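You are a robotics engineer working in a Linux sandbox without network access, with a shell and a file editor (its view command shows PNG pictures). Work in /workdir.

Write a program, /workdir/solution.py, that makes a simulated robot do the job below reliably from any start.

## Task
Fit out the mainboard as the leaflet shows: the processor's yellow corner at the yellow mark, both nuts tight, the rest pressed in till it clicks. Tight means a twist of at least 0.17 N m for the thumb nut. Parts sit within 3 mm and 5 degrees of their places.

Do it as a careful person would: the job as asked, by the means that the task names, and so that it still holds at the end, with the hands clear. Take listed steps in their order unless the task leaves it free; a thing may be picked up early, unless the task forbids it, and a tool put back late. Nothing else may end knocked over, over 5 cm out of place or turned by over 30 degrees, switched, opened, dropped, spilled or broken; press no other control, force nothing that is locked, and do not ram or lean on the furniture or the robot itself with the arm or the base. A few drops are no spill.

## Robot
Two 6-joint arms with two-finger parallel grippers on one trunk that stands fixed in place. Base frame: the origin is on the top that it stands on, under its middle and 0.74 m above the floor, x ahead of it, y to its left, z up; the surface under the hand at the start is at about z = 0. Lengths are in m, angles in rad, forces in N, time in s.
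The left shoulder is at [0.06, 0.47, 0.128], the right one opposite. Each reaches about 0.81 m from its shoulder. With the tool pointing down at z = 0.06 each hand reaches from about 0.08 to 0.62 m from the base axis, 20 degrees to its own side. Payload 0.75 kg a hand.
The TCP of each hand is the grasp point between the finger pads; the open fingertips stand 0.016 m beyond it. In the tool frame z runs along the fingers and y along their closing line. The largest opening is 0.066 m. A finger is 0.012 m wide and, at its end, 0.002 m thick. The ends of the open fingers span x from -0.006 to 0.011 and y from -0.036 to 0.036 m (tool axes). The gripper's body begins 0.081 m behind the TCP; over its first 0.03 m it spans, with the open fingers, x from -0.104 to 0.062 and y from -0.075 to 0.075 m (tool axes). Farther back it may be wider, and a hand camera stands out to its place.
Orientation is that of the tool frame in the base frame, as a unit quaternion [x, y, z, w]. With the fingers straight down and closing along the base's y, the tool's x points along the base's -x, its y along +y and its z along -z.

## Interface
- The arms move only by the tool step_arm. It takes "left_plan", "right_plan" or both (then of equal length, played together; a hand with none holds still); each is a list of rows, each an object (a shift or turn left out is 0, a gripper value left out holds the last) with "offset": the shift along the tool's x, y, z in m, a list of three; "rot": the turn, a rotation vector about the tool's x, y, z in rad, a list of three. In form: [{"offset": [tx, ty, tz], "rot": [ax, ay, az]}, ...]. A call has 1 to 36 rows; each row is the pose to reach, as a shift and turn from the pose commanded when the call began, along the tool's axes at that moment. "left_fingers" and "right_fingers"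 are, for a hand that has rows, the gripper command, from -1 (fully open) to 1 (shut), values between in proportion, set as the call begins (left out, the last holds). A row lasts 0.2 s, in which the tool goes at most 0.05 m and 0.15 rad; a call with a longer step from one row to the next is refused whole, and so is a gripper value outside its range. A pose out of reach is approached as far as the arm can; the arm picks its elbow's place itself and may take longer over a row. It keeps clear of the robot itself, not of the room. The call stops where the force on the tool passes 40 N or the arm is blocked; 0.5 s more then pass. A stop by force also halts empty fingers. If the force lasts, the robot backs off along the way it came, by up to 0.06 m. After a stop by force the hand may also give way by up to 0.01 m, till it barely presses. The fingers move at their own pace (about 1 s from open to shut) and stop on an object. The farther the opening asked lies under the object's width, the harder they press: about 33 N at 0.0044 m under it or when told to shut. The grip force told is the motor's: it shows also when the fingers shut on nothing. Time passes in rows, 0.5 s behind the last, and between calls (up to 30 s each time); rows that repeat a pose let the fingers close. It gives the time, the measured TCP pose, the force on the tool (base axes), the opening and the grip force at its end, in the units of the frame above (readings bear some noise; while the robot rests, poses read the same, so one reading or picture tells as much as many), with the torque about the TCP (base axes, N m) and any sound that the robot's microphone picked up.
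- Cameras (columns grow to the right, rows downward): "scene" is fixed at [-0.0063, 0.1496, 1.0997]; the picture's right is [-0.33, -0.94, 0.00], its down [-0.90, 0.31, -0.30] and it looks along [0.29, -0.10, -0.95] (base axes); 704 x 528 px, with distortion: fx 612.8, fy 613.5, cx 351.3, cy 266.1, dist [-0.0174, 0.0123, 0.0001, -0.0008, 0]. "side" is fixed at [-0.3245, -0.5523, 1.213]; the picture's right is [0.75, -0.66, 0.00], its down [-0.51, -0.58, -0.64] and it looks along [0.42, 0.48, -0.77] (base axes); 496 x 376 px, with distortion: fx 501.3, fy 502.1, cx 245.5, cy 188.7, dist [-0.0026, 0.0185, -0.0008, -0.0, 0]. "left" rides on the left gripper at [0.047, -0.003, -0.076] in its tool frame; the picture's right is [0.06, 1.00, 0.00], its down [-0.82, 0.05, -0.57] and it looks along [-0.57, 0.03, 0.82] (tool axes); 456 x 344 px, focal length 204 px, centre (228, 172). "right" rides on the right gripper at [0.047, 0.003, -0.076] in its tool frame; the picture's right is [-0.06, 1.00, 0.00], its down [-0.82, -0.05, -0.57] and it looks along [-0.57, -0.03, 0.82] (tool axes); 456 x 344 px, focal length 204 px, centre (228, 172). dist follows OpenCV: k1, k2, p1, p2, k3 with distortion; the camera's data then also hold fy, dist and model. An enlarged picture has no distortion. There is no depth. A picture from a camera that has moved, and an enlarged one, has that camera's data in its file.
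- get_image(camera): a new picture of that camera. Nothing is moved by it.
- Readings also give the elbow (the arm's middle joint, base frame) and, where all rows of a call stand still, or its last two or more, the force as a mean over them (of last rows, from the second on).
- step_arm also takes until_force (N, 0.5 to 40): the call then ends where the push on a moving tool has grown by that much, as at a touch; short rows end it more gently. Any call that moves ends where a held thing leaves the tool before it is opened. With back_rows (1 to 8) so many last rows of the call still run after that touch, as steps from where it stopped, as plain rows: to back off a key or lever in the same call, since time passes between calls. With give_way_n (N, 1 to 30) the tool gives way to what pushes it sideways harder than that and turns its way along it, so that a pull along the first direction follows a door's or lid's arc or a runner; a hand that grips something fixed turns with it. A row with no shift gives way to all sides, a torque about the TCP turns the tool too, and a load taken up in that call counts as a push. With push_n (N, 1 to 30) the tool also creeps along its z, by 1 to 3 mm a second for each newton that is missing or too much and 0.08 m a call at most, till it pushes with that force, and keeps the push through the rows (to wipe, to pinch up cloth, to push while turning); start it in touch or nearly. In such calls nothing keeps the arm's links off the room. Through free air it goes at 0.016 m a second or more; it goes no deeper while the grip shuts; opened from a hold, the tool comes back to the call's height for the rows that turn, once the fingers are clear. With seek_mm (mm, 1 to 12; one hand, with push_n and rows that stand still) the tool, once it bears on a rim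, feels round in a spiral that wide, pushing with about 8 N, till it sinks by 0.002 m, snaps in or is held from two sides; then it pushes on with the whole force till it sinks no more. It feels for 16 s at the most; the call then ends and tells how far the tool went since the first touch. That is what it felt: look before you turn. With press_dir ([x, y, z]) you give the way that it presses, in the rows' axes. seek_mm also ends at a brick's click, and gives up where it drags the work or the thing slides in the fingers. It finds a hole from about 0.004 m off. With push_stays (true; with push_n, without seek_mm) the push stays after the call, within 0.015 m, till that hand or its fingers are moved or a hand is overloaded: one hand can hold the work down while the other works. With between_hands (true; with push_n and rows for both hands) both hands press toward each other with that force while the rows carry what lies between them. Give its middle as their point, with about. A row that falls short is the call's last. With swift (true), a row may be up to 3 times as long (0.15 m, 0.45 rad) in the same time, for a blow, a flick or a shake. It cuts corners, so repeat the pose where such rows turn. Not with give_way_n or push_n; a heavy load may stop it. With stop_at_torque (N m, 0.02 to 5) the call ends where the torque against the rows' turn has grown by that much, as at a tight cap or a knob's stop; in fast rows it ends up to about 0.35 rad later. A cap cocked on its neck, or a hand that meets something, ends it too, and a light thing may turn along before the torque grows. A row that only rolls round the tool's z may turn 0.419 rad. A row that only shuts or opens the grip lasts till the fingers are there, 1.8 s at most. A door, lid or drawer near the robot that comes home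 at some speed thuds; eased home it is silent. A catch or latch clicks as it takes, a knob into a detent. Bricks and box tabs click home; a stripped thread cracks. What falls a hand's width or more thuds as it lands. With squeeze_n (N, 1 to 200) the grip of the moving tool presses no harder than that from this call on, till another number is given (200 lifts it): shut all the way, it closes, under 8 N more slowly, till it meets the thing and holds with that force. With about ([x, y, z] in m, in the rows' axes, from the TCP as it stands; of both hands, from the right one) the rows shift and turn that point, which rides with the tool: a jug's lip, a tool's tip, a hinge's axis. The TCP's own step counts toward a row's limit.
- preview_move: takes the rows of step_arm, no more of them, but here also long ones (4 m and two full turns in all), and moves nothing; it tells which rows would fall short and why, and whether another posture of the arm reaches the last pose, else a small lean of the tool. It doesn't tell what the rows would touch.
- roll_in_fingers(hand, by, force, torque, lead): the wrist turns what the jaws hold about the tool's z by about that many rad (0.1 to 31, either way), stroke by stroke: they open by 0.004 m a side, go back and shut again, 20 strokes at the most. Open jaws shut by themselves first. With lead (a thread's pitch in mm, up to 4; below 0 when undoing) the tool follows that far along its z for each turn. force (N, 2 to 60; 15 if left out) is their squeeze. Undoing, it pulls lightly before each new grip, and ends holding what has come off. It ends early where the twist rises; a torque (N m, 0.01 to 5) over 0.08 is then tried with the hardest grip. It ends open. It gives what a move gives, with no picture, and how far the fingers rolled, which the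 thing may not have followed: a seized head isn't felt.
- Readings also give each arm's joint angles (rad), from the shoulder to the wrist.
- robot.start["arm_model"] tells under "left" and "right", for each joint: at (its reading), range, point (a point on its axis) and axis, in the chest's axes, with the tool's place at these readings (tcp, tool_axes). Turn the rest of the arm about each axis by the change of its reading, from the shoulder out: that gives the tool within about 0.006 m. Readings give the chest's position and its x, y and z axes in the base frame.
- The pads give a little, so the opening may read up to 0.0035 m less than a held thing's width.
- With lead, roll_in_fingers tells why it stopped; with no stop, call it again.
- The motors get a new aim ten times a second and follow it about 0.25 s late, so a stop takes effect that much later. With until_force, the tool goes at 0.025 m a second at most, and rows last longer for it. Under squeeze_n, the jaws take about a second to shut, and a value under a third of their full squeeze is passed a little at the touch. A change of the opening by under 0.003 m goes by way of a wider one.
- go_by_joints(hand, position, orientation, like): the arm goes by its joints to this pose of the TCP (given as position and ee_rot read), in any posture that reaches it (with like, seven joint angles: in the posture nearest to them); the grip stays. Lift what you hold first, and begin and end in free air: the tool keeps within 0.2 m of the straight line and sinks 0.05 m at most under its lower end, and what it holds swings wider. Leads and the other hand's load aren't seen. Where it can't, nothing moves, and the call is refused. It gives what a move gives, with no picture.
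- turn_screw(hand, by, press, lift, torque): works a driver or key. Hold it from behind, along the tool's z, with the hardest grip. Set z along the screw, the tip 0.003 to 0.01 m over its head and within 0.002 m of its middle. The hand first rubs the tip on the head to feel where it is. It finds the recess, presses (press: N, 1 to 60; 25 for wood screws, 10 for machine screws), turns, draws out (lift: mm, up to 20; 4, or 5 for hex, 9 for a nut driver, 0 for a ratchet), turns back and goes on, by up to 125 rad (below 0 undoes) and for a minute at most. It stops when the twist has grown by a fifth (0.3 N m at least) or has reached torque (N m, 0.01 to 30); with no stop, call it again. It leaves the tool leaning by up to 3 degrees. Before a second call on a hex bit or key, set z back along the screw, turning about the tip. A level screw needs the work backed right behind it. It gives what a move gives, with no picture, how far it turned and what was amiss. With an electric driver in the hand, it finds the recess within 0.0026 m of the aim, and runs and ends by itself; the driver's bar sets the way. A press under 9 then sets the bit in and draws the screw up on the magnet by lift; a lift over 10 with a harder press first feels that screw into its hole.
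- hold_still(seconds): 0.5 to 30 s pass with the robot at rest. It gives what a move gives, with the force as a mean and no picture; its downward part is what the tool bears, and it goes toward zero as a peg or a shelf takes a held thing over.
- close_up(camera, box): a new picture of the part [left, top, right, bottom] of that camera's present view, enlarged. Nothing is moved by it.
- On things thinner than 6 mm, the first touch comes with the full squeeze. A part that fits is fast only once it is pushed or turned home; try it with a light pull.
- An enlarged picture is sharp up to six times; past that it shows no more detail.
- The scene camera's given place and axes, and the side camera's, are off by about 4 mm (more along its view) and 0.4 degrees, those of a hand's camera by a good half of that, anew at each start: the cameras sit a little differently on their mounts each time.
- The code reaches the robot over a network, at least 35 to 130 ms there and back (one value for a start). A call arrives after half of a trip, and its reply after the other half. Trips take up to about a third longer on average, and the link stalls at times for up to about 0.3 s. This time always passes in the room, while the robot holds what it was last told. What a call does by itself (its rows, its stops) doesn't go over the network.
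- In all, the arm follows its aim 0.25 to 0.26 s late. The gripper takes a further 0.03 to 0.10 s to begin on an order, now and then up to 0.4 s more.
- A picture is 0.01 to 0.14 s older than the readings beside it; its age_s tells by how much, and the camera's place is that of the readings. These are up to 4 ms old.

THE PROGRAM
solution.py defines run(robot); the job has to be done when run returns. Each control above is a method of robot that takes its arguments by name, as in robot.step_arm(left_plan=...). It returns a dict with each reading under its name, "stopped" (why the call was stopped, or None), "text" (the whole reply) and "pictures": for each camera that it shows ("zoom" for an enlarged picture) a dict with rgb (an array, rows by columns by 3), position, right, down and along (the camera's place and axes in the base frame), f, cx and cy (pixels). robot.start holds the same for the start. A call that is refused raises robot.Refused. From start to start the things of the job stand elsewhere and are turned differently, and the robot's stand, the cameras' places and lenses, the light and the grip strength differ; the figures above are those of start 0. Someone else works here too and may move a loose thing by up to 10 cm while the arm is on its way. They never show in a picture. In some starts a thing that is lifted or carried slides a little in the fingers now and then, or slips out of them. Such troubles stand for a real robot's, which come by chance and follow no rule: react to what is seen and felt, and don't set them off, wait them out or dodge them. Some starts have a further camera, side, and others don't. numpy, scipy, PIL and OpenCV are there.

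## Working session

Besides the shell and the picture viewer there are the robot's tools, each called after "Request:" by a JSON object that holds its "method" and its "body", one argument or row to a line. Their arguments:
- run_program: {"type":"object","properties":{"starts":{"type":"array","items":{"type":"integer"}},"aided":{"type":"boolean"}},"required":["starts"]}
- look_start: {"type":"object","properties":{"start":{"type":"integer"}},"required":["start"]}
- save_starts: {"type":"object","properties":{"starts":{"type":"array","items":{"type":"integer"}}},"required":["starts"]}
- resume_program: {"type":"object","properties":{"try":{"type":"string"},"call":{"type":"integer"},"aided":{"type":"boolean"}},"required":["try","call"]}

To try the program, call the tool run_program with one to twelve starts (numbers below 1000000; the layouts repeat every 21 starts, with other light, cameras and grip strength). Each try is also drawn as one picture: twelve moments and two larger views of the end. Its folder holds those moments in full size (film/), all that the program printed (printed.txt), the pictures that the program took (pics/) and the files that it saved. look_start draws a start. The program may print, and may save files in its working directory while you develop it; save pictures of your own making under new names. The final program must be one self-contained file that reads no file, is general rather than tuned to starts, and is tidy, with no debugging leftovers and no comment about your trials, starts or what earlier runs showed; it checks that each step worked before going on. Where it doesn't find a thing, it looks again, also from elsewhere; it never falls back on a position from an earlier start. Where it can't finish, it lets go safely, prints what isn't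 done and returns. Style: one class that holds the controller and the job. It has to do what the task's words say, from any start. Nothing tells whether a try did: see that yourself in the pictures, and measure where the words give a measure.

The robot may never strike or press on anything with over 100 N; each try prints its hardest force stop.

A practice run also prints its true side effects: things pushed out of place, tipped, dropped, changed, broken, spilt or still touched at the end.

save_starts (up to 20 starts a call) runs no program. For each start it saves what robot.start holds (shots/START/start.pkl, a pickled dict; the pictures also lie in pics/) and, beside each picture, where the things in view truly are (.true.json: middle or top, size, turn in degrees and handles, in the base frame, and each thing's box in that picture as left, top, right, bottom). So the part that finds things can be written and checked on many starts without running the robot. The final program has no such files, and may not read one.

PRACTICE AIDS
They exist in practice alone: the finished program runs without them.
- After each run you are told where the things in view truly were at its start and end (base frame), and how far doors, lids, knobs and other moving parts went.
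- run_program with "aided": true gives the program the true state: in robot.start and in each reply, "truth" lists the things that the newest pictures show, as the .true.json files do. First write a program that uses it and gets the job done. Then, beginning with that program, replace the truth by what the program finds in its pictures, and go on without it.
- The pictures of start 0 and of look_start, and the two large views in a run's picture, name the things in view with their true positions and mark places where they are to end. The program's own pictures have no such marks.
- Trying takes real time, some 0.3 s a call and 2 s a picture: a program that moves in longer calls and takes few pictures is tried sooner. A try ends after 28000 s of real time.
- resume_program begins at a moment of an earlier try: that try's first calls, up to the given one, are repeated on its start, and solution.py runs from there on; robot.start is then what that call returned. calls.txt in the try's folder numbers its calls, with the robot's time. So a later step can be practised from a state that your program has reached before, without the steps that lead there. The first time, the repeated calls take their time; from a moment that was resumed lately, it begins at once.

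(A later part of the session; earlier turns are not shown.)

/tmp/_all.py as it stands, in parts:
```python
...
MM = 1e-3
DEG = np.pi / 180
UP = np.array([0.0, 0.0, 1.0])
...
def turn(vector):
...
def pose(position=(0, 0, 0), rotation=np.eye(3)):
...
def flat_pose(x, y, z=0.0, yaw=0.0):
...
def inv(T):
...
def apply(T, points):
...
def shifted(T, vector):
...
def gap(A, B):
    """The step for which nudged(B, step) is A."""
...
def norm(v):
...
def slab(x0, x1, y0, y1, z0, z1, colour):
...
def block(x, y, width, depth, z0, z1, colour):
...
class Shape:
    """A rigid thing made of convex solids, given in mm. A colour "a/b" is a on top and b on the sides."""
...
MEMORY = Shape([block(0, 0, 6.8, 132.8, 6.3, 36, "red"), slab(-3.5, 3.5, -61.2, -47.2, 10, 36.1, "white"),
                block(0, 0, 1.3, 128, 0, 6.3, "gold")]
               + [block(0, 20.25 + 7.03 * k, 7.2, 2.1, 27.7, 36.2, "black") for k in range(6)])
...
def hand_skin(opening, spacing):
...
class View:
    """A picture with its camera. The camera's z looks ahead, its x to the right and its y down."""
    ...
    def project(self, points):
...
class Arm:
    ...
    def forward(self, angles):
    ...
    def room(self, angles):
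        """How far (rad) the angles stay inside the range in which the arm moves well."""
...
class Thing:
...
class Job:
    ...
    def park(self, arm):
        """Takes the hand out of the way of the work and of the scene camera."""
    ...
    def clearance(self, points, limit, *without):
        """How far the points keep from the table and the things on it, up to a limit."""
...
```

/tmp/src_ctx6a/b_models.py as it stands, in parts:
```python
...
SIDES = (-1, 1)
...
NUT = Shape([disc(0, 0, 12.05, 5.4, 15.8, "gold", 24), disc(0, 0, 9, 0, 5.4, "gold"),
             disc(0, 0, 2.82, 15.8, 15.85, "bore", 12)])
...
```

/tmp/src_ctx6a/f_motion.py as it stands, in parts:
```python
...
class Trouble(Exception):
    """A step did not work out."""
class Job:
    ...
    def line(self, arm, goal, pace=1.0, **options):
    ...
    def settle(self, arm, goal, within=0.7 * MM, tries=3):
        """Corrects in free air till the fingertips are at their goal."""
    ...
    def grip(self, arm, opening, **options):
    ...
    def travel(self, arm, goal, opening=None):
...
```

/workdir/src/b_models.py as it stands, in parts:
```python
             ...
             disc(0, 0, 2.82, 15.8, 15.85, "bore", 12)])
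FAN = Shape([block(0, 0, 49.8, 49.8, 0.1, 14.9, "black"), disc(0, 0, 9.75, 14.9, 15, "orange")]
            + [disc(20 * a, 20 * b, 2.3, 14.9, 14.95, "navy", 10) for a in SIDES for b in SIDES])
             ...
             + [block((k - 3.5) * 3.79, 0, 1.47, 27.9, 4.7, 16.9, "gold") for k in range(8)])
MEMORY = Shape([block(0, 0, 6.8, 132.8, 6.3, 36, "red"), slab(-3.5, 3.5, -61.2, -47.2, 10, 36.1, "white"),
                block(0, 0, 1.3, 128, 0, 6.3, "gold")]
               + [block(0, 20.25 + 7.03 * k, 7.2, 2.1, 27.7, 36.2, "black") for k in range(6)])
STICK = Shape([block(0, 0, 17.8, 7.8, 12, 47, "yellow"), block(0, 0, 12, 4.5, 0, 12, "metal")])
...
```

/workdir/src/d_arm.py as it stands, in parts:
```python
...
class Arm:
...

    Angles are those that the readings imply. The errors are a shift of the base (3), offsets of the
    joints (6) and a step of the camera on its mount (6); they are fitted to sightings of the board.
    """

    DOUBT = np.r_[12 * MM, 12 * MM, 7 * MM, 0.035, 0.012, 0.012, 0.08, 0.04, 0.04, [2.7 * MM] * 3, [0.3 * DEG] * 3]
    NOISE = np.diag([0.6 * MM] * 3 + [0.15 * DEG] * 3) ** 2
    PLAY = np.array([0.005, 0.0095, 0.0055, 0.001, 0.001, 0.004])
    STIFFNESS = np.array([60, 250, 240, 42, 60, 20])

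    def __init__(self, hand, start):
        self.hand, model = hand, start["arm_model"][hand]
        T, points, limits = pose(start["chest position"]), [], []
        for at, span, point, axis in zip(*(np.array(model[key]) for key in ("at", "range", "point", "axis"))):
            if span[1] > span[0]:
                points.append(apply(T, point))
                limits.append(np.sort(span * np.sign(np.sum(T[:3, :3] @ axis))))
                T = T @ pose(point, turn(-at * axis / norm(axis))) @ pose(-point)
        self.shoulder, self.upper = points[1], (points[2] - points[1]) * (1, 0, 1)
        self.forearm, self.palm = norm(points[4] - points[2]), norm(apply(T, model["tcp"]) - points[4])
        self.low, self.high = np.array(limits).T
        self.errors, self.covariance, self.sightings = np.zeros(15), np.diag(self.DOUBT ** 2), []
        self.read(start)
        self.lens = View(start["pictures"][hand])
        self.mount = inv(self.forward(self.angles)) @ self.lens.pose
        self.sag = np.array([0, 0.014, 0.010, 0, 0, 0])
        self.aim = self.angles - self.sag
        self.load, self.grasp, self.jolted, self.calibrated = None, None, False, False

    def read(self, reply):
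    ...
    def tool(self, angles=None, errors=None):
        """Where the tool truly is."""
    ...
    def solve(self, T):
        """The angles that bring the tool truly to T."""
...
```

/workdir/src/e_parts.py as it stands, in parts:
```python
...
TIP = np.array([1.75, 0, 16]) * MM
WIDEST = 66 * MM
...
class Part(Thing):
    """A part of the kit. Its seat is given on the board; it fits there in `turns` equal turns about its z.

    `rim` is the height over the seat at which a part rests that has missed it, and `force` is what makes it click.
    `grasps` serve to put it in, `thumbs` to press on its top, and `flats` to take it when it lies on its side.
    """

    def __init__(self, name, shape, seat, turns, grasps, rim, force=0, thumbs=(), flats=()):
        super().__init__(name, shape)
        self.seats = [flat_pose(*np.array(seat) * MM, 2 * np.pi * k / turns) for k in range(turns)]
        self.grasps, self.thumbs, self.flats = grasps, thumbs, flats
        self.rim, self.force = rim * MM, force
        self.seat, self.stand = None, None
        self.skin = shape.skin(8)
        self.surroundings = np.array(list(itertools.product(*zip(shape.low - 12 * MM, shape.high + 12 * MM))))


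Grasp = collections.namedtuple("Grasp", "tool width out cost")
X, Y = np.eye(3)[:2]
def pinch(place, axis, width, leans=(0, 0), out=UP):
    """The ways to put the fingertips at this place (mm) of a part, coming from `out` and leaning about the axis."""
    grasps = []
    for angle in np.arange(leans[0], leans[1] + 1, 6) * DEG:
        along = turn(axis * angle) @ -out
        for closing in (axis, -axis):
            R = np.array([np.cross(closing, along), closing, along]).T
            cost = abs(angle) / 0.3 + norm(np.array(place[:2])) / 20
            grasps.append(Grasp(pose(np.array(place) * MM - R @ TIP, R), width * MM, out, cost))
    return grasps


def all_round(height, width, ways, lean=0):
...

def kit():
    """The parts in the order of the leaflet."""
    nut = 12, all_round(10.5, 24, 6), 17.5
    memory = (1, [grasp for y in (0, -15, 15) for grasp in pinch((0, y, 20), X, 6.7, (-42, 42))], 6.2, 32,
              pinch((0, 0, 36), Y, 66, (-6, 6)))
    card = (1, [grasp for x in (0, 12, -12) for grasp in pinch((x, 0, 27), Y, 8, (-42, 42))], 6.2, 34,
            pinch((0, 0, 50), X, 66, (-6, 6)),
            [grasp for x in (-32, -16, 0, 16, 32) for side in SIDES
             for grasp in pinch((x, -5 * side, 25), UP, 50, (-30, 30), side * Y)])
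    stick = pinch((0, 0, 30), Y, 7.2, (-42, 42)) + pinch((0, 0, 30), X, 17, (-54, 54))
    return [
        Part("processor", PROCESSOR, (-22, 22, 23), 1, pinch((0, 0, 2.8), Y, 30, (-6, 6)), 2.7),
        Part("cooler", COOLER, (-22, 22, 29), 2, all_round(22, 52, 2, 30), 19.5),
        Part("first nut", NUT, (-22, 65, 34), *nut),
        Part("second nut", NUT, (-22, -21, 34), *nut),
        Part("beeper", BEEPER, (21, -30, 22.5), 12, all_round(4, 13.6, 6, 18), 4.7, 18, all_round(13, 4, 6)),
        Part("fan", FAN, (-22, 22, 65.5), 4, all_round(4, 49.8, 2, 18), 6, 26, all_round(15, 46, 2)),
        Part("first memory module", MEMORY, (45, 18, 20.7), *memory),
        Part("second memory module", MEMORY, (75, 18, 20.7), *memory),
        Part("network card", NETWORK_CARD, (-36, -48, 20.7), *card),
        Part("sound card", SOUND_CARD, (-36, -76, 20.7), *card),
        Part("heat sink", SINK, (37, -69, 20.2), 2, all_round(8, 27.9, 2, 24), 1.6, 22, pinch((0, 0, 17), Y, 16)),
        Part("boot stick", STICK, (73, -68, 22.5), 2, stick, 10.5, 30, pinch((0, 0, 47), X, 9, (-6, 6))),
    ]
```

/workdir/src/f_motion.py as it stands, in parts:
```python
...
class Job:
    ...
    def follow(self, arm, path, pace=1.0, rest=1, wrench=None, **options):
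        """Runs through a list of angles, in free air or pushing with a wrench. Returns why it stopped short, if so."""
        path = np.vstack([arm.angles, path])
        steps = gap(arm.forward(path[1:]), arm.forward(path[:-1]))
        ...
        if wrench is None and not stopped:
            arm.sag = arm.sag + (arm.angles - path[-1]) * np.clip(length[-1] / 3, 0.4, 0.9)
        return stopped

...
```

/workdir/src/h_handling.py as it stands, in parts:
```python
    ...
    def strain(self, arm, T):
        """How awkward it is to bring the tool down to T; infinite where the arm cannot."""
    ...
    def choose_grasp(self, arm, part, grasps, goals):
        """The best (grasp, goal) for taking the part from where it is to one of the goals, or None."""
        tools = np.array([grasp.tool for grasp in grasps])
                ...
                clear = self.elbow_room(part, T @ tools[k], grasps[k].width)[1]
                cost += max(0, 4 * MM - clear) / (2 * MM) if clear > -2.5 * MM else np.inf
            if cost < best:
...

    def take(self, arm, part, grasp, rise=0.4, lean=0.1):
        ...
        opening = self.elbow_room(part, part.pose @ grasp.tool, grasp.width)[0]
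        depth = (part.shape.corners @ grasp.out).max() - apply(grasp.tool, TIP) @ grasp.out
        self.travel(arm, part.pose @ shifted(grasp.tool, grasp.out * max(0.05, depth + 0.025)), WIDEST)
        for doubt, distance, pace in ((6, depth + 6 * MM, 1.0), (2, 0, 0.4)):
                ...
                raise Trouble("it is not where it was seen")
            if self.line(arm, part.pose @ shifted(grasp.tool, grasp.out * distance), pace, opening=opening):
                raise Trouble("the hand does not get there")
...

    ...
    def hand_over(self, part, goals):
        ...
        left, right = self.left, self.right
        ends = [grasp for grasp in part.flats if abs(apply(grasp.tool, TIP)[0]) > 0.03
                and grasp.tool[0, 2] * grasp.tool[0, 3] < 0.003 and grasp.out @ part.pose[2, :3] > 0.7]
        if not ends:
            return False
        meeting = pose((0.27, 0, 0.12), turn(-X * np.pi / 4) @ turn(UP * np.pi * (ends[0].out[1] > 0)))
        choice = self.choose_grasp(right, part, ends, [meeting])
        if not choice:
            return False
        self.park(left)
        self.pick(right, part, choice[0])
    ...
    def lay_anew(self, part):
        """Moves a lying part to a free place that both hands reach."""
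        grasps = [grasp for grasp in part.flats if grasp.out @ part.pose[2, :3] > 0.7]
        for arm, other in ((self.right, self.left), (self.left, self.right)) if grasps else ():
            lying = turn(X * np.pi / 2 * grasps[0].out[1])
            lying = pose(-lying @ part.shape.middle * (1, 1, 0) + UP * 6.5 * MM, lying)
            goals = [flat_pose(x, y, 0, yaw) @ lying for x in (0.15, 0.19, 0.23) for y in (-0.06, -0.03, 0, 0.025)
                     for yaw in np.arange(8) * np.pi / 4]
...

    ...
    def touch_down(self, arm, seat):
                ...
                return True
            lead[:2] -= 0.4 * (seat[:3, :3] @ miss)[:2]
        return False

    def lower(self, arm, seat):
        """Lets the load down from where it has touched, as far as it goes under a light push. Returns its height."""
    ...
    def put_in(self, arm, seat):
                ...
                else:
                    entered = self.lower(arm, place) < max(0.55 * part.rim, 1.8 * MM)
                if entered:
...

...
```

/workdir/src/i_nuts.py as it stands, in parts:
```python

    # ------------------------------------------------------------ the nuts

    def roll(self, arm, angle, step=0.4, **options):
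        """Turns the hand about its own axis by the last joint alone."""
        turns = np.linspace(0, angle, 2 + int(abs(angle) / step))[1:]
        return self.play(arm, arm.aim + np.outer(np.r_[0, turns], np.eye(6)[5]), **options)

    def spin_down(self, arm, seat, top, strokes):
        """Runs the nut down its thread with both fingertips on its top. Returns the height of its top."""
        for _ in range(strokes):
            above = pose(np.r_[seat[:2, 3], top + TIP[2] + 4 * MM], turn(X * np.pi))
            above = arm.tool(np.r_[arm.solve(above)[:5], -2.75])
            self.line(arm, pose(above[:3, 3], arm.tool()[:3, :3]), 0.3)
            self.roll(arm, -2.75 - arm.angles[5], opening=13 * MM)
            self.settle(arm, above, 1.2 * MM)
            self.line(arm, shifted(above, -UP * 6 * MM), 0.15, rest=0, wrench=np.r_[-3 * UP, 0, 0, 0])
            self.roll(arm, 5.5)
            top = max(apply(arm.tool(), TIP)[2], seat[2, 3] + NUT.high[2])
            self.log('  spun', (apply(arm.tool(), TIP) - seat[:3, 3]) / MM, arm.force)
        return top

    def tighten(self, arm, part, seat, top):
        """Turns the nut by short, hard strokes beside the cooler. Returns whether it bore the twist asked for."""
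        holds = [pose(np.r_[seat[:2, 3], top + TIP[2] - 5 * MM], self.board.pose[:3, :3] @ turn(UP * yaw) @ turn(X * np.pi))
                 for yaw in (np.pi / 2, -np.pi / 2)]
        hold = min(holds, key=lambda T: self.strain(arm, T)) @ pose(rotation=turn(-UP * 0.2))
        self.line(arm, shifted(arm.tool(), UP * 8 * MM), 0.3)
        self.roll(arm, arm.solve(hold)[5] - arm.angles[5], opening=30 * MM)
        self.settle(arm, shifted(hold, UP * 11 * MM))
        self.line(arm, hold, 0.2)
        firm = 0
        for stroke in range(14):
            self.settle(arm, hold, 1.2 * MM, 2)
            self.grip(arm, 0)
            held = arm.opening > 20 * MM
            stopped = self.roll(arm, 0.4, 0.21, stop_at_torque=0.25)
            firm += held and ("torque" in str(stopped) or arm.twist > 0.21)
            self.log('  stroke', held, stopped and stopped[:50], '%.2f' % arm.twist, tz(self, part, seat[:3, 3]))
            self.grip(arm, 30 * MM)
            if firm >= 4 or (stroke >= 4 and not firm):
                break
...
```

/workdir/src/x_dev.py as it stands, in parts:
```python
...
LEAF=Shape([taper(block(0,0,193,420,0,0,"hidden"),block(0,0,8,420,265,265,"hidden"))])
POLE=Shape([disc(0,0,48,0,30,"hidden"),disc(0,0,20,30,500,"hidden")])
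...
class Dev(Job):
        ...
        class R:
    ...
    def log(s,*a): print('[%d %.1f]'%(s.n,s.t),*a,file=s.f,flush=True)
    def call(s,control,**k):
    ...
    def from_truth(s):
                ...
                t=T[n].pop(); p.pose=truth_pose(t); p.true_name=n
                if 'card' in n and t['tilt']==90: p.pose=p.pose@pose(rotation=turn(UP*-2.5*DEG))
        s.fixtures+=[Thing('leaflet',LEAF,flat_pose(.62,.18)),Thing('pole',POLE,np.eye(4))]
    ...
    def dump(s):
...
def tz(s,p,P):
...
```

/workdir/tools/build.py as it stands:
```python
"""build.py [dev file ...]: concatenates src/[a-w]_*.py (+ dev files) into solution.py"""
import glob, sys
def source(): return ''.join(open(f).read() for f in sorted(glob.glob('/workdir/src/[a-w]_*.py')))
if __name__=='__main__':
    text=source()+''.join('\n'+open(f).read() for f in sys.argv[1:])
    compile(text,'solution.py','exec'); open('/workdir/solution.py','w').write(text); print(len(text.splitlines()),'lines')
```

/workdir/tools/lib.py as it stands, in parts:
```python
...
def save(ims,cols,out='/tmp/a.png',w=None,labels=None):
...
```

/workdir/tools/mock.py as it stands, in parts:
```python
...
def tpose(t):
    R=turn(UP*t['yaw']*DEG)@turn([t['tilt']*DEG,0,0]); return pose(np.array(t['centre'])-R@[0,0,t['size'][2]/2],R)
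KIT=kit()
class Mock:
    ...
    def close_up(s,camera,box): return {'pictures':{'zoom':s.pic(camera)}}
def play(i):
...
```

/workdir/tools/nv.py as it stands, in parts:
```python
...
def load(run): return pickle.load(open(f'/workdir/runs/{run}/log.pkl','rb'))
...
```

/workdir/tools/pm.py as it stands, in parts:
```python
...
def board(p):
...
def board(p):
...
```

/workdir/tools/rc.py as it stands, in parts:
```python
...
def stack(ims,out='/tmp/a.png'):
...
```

```bash
cd /workdir; rm -rf /tmp/src_ctx7a; cp -r src /tmp/src_ctx7a; python3 - <<'E'
def sub(p,*pairs):
    s=open(p).read()
    for a,b in pairs:
        assert s.count(a)==1,(p,a,s.count(a)); s=s.replace(a,b)
    open(p,'w').write(s)
sub('src/d_arm.py',('''    STIFFNESS =''','''    SAG = np.array([[-7, -2, -4, -12, -8, -10], [7, 32, 24, 12, 8, 10]]) * 1e-3
    STIFFNESS ='''),('self.sag = np.array([0, 0.014, 0.010, 0, 0, 0])','self.sag = self.SAG.mean(0)'))
sub('src/f_motion.py',('''            arm.sag = arm.sag + (arm.angles - path[-1]) * np.clip(length[-1] / 3, 0.4, 0.9)''',
'''            arm.sag = np.clip(arm.sag + (arm.angles - path[-1]) * np.clip(length[-1] / 3, 0.4, 0.9), *arm.SAG)'''))
sub('src/b_models.py',('''MEMORY = Shape([block(0, 0, 6.8, 132.8, 6.3, 36, "red"), slab(-3.5, 3.5, -61.2, -47.2, 10, 36.1, "white"),
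                block(0, 0, 1.3, 128, 0, 6.3, "gold")]
               + [block(0, 20.25 + 7.03 * k, 7.2, 2.1, 27.7, 36.2, "black") for k in range(6)])''',
'''MEMORY = Shape([block(0, 0, 132.8, 6.8, 6.3, 36, "red"), slab(-61.2, -47.2, -3.5, 3.5, 10, 36.1, "white"),
                block(0, 0, 128, 1.3, 0, 6.3, "gold")]
               + [block(20.25 + 7.03 * k, 0, 2.1, 7.2, 27.7, 36.2, "black") for k in range(6)])'''))
sub('src/e_parts.py',
('''Its seat is given on the board; it fits there in `turns` equal turns about its z.''','''Its seat on the board is x, y, z (mm) and yaw (degrees); it fits in `turns` equal turns.'''),
('''[flat_pose(*np.array(seat) * MM, 2 * np.pi * k / turns) for k in range(turns)]''','''[flat_pose(*np.array(seat[:3]) * MM, (seat[3] + 360 * k / turns) * DEG) for k in range(turns)]'''),
('"tool width out cost"','"tool width cost"'),
('''width * MM, out, cost))''','''width * MM, cost))'''),
('''def kit():''','''def flatways(places, depth, height):
    """The ways to take a flat part across its height when it lies on either face."""
    return [grasp for x in places for side in SIDES
            for grasp in pinch((x, -depth * side, height / 2), UP, height, (-30, 30), side * Y)]


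def kit():'''),
('''    memory = (1, [grasp for y in (0, -15, 15) for grasp in pinch((0, y, 20), X, 6.7, (-42, 42))], 6.2, 32,
              pinch((0, 0, 36), Y, 66, (-6, 6)))''','''    memory = (1, [grasp for x in (0, -15, 15) for grasp in pinch((x, 0, 20), Y, 6.7, (-42, 42))], 6.2, 32,
              pinch((0, 0, 36), X, 66, (-6, 6)), flatways((-44, -22, 0, 22, 44), 2.6, 36))'''),
('''            pinch((0, 0, 50), X, 66, (-6, 6)),
            [grasp for x in (-32, -16, 0, 16, 32) for side in SIDES
             for grasp in pinch((x, -5 * side, 25), UP, 50, (-30, 30), side * Y)])
''','''            pinch((0, 0, 50), X, 66, (-6, 6)), flatways((-32, -16, 0, 16, 32), 5, 50))
    sink = ([grasp for y in (0, -7, 7) for grasp in pinch((0, y, 11.5), X, 27.9, (-42, 42))]
            + [grasp for x in (-9, 9) for grasp in pinch((x, 0, 11.5), Y, 27.9, (-12, 12))])
'''),
('(-22, 22, 23), 1','(-22, 22, 23, 0), 1'),('(-22, 22, 29), 2','(-22, 22, 29, 0), 2'),('(-22, 65, 34)','(-22, 65, 34, 0)'),('(-22, -21, 34)','(-22, -21, 34, 0)'),
('(21, -30, 22.5)','(21, -30, 22.5, 0)'),('(-22, 22, 65.5)','(-22, 22, 65.5, 0)'),('(45, 18, 20.7)','(45, 18, 20.7, 90)'),('(75, 18, 20.7)','(75, 18, 20.7, 90)'),
('(-36, -48, 20.7)','(-36, -48, 20.7, 0)'),('(-36, -76, 20.7)','(-36, -76, 20.7, 0)'),('(37, -69, 20.2), 2, all_round(8, 27.9, 2, 24)','(37, -69, 20.2, 0), 2, sink'),('(73, -68, 22.5)','(73, -68, 22.5, 0)'))
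sub('src/x_dev.py',('''                if 'card' in n and''','''                if 'memory' in n: p.pose=p.pose@flat_pose(0,0,0,np.pi/2)
                if 'card' in n and'''))
sub('tools/mock.py',('''R=turn(UP*t['yaw']*DEG)@turn([t['tilt']*DEG,0,0]); return''','''R=turn(UP*(t['yaw']+90*('memory' in t['name']))*DEG)@turn([t['tilt']*DEG,0,0]); return'''))
sub('src/h_handling.py',
('''cost += max(0, 4 * MM - clear) / (2 * MM) if''','''cost += max(0, 4 - clear / MM) ** 2 / 6 if'''),
('''        depth = (part.shape.corners @ grasp.out).max() - apply(grasp.tool, TIP) @ grasp.out
        self.travel(arm, part.pose @ shifted(grasp.tool, grasp.out * max(0.05, depth + 0.025)), WIDEST)''',
'''        out = part.pose[2, :3] - grasp.tool[:3, 1] * (part.pose[2, :3] @ grasp.tool[:3, 1])
        out /= norm(out)
        depth = (part.shape.corners @ out).max() - apply(grasp.tool, TIP) @ out
        self.travel(arm, part.pose @ shifted(grasp.tool, out * max(0.05, depth + 0.025)), WIDEST)'''),
('''shifted(grasp.tool, grasp.out * distance)''','''shifted(grasp.tool, out * distance)'''),
('''        ends = [grasp for grasp in part.flats if abs(apply(grasp.tool, TIP)[0]) > 0.03
                and grasp.tool[0, 2] * grasp.tool[0, 3] < 0.003 and grasp.out @ part.pose[2, :3] > 0.7]
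        if not ends:
            return False
        meeting = pose((0.27, 0, 0.12), turn(-X * np.pi / 4) @ turn(UP * np.pi * (ends[0].out[1] > 0)))
        choice = self.choose_grasp(right, part, ends, [meeting])
        if not choice:
            return False
''','''        ends = [grasp for grasp in part.flats
                if abs(apply(grasp.tool, TIP)[0]) > 0.03 and grasp.tool[0, 2] * grasp.tool[0, 3] < 0.003]
        meeting = pose((0.27, 0, 0.12), turn(-X * np.pi / 4) @ turn(UP * np.pi * (part.pose[2, 1] > 0)))
        choice = ends and self.choose_grasp(right, part, ends, [meeting])
        if not choice:
            return False
'''),
('''        grasps = [grasp for grasp in part.flats if grasp.out @ part.pose[2, :3] > 0.7]
''','''        grasps = part.flats
'''),
('''            lying = turn(X * np.pi / 2 * grasps[0].out[1])
            lying = pose(-lying @ part.shape.middle * (1, 1, 0) + UP * 6.5 * MM, lying)
''','''            lying = turn(X * np.pi / 2 * np.sign(part.pose[2, 1]))
            lying = pose(-lying @ part.shape.middle + UP * min(part.shape.high[1], 6.5 * MM), lying)
'''),
('''            lead[:2] -= 0.4 * (seat[:3, :3] @ miss)[:2]
''','''            if miss[2] > part.rim + 3 * MM:
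                break
            lead[:2] = np.clip(lead[:2] - 0.4 * (seat[:3, :3] @ miss)[:2], -2.5 * MM, 2.5 * MM)
'''),
('''entered = self.lower(arm, place) < max(0.55 * part.rim, 1.8 * MM)''','''entered = part.rim < 5 * MM or self.lower(arm, place) < 0.55 * part.rim'''),
)
open('src/i_nuts.py','w').write('''
    # ------------------------------------------------------------ the nuts

    def roll(self, arm, angle, step=0.4, **options):
        """Turns the hand about its own axis by the last joint alone."""
        turns = np.linspace(0, angle, 2 + int(abs(angle) / step))[1:]
        return self.play(arm, arm.aim + np.outer(np.r_[0, turns], np.eye(6)[5]), **options)

    def spin(self, arm, seat, top, angle):
        """One stroke that runs the nut down with both fingertips on its top. Returns the height of that top."""
        above = pose(np.r_[seat[:2, 3], top + TIP[2] + 4 * MM], turn(X * np.pi))
        above = arm.tool(np.r_[arm.solve(above)[:5], -2.75])
        self.line(arm, pose(above[:3, 3], arm.tool()[:3, :3]), 0.3)
        self.roll(arm, -2.75 - arm.angles[5], opening=13 * MM)
        self.settle(arm, above, 1.2 * MM)
        self.line(arm, shifted(above, -UP * 6 * MM), 0.15, rest=0, wrench=np.r_[-3 * UP, 0, 0, 0])
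        if self.roll(arm, angle):
            raise Trouble("the hand was stopped on the nut")
        self.log('  spun', '%.1f' % angle, (apply(arm.tool(), TIP) - seat[:3, 3]) / MM, arm.force)
        return apply(arm.tool(), TIP)[2]

    def spin_down(self, arm, seat):
        """Runs a nut that was just set on its stud to the end of its thread. Returns the height of its top."""
        tops = [self.spin(arm, seat, seat[2, 3] + NUT.high[2] + 5 * MM, 5.5)]
        while len(tops) < 12 and not (len(tops) > 5 and tops[-1] > tops[-3] - 0.3 * MM):
            left = (tops[-1] - tops[0] + THREAD) / PITCH * 2 * np.pi
            if left < 2:
                break
            tops.append(self.spin(arm, seat, tops[-1], min(left, 5.5)))
        return tops[-1]

    def tighten(self, arm, part, seat, top):
        """Turns the nut by short strokes beside the cooler, till the fingers slip round it. Returns whether they did.

        The nut has flats, so the opening changes as they slip; at this squeeze that takes well over the twist asked for.
        """
        place = seat[:3, 3] + (seat[:3, 3] - self.parts[1].pose[:3, 3]) / 30
        holds = [pose(np.r_[place[:2], top + TIP[2] - 5 * MM], self.board.pose[:3, :3] @ turn(UP * yaw) @ turn(X * np.pi))
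                 for yaw in (np.pi / 2, -np.pi / 2)]
        hold = min(holds, key=lambda T: self.strain(arm, T)) @ pose(rotation=turn(-UP * 0.3))
        self.line(arm, shifted(arm.tool(), UP * 8 * MM), 0.3)
        self.roll(arm, arm.solve(hold)[5] - arm.angles[5], opening=29 * MM)
        self.settle(arm, shifted(hold, UP * 11 * MM))
        self.line(arm, hold, 0.2)
        slips = 0
        for _ in range(16):
            self.settle(arm, hold, 1.2 * MM, 2)
            self.grip(arm, 0, squeeze_n=23)
            openings = [arm.opening]
            for _ in range(2):
                self.roll(arm, 0.3, 0.16)
                openings.append(arm.opening)
            slips += min(openings) > 20 * MM and np.ptp(openings) > 0.5 * MM
            self.log('  stroke', np.array(openings) / MM, '%.2f %.0f' % (arm.twist, arm.squeeze), tz(self, part, seat[:3, 3]))
            self.grip(arm, 29 * MM, squeeze_n=200)
            if slips >= 3 or min(openings) < 20 * MM:
                break
            self.roll(arm, arm.solve(hold)[5] - arm.angles[5])
        self.line(arm, shifted(arm.tool(), UP * 12 * MM), 0.3)
        return slips >= 3

    def screw_tight(self, arm, part, seat):
        top = self.spin_down(arm, seat)
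        for _ in range(3):
            if self.tighten(arm, part, seat, top) and top < seat[2, 3] + NUT.high[2] + 2.5 * MM:
                self.line(arm, shifted(arm.tool(), UP * 0.035), 0.6)
                return
            top = self.spin(arm, seat, top, 5.5)
        raise Trouble("it does not get tight")
''')
sub('src/b_models.py',('''FAN = Shape(''','''PITCH, THREAD = 0.7 * MM, 4.05 * MM
FAN = Shape('''))
E
python3 tools/build.py src/x_dev.py /tmp/x9.py; bash /tmp/sum.sh 12 | head; grep -A8 Traceback /tmp/mock12/log.txt | head -20
cat > /tmp/v.py <<'E'
exec(open('/workdir/tools/lib.py').read())
ims=[];lab=[]
for i in range(0,20):
    s=pickle.load(open(f'/workdir/shots/{i}/start.pkl','rb')); ims.append(s['pictures']['scene']['rgb']); lab.append('%d %s'%(i,'side' in s['pictures']))
save(ims[:9],3,w=620,labels=lab[:9]); save(ims[9:18],3,w=620,out='/tmp/b.png',labels=lab[9:18])
print(s['pictures']['scene'].keys(), [l for l in lab])
E
python3 /tmp/v.py
```

```text
1365 lines
12 processor g 0.03 OK; cooler g 0.052000000000000005 OK; first nut g 0.024 TROUBLE it does not get tight second nut g 0.024 TROUBLE it does not get tight beeper g 0.0136 OK; fan g 0.0498 OK; first ram g 0.0067 OK; second ram g 0.0067 OK; sound card g 0.008 OK; network card g 0.05 g 0.05 take over [12. 0. 27.] [-0.1 0. -0.99] g 
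dict_keys(['position', 'right', 'down', 'along', 'f', 'cx', 'cy', 'fy', 'dist', 'model', 'age_s', 'rgb']) ['0 True', '1 True', '2 True', '3 True', '4 True', '5 True', '6 True', '7 True', '8 True', '9 True', '10 True', '11 True', '12 True', '13 True', '14 True', '15 True', '16 True', '17 True', '18 True', '19 True']
```

View /tmp/a.png

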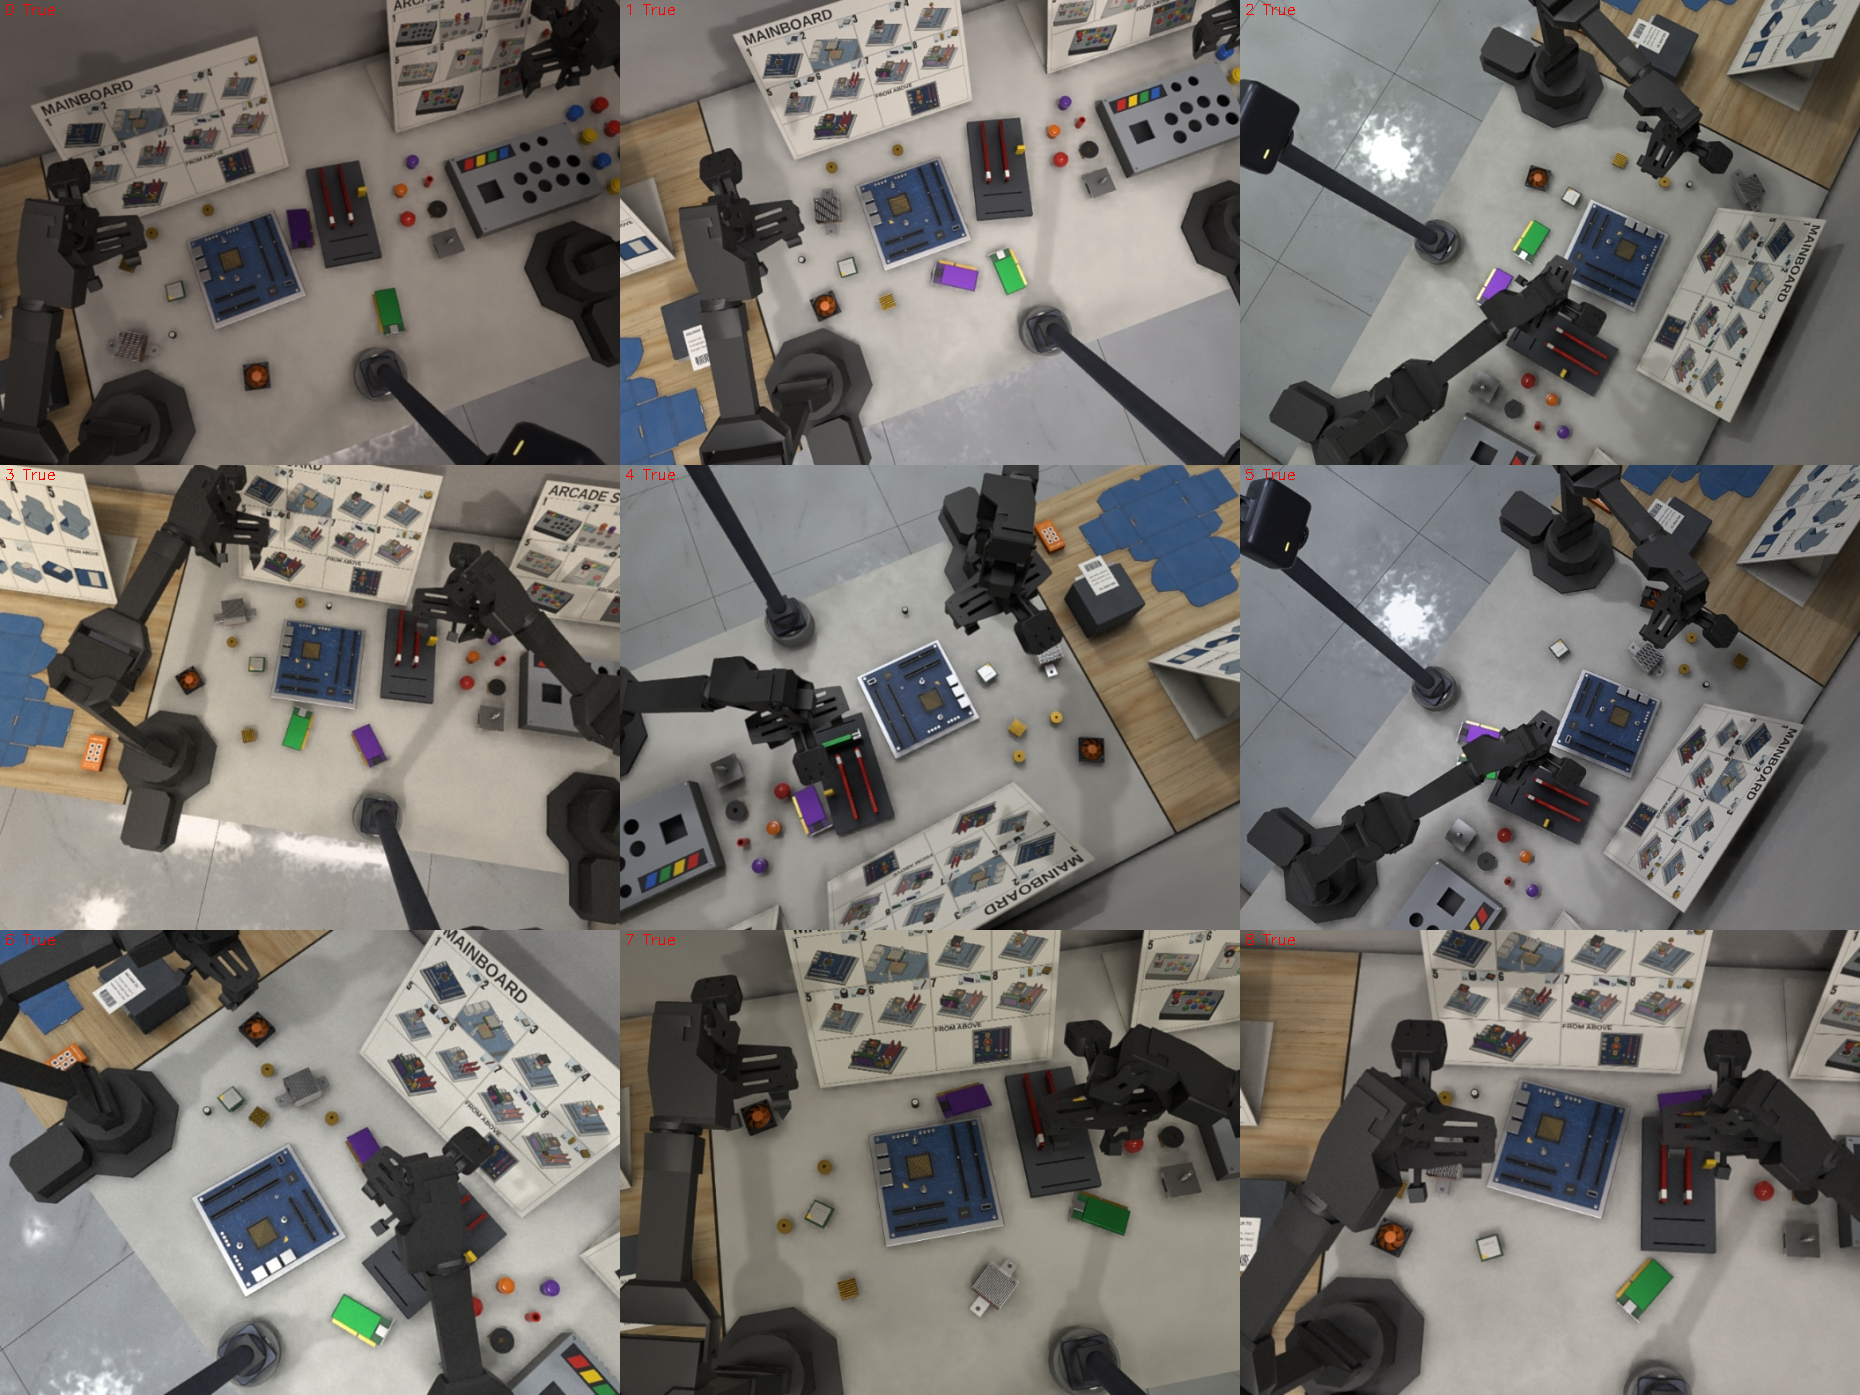

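```bash
cd /workdir
cat > /tmp/x10.py <<'E'
def experiment(s):
    s.fixtures+=[Thing('leaflet',LEAF,flat_pose(.57,.18)),Thing('pole',POLE,np.eye(4))]
    s.park(s.right); s.park(s.left); out={'start':{k:v for k,v in s.robot.start.items()}}
    for cam in ('scene','side'):
        if cam not in s.robot.start['pictures']: continue
        whole=View(s.robot.start['pictures'][cam]); H=whole.size[::-1]
        g=np.stack(np.meshgrid(np.arange(.04,.66,.02),np.arange(-.24,.58,.02),[0.]),-1).reshape(-1,3); px=whole.project(g); px=px[whole.holds(px)]
        pics=[s.robot.close_up(camera=cam,box=[0,0,int(whole.size[0]),int(whole.size[1])])['pictures']['zoom']]
        if cam=='scene':
          size=whole.size/2.6; lo,hi=px.min(0),px.max(0); n=np.ceil((hi-lo-size)/(size*.75)).astype(int)+1
          for x in np.linspace(lo[0],hi[0]-size[0],n[0]):
            for y in np.linspace(lo[1],hi[1]-size[1],n[1]):
                if np.all(abs(px-(x,y)-size/2)<size*.4,1).any():
                    pics.append(s.robot.close_up(camera=cam,box=[int(v) for v in(x,y,x+size[0],y+size[1])])['pictures']['zoom'])
        out[cam]=pics
    out['truth']=s.truth; s.call('hold_still',seconds=.5); s.log('tiles',len(out['scene']))
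    pickle.dump(out,open('tiles.pkl','wb'))
    if any(abs(t['centre'][0]-.269)<.002 for t in s.robot.start['truth'] if 'rig' in t['name']):
        a=s.left; s.travel(a,pose((.27,.37,.2),turn(Y*np.pi))); R=[]; rs=np.random.RandomState(1)
        while len(R)<260:
            az=rs.uniform(-2,.3); r=rs.uniform(.11,.22); d=np.array([np.cos(az),np.sin(az),0])
            Rm=turn(np.cross(UP,d)*rs.uniform(-.2,.6))@turn(d*rs.uniform(-.3,.3))@turn(UP*rs.uniform(0,6.28))@turn(Y*np.pi)
            T=pose(a.shoulder*(1,1,0)+d*r+UP*rs.uniform(.005,.03),Rm)@inv(pose(TIP))
            if a.room(a.solve(T))<.02 or s.clearance(apply(T,hand_skin(.066,8)),.1)<-.005: continue
            q=a.solve(shifted(T,UP*.07)+0*T); path=np.vstack([np.linspace(a.aim,q,14)[1:],a.solve(T)])
            st=gap(inv(a.forward(a.aim))@a.forward(path),np.eye(4))
            try: t=s.robot.preview_move(left_plan=[{'offset':list(x[:3]),'rot':list(x[3:])} for x in st])['text']
            except Exception as e: t='REF '+str(e)
            R.append((T,t))
        pickle.dump(R,open('prev.pkl','wb'))
E
python3 tools/build.py src/x_dev.py /tmp/x10.py
```

```text
1384 lines
```

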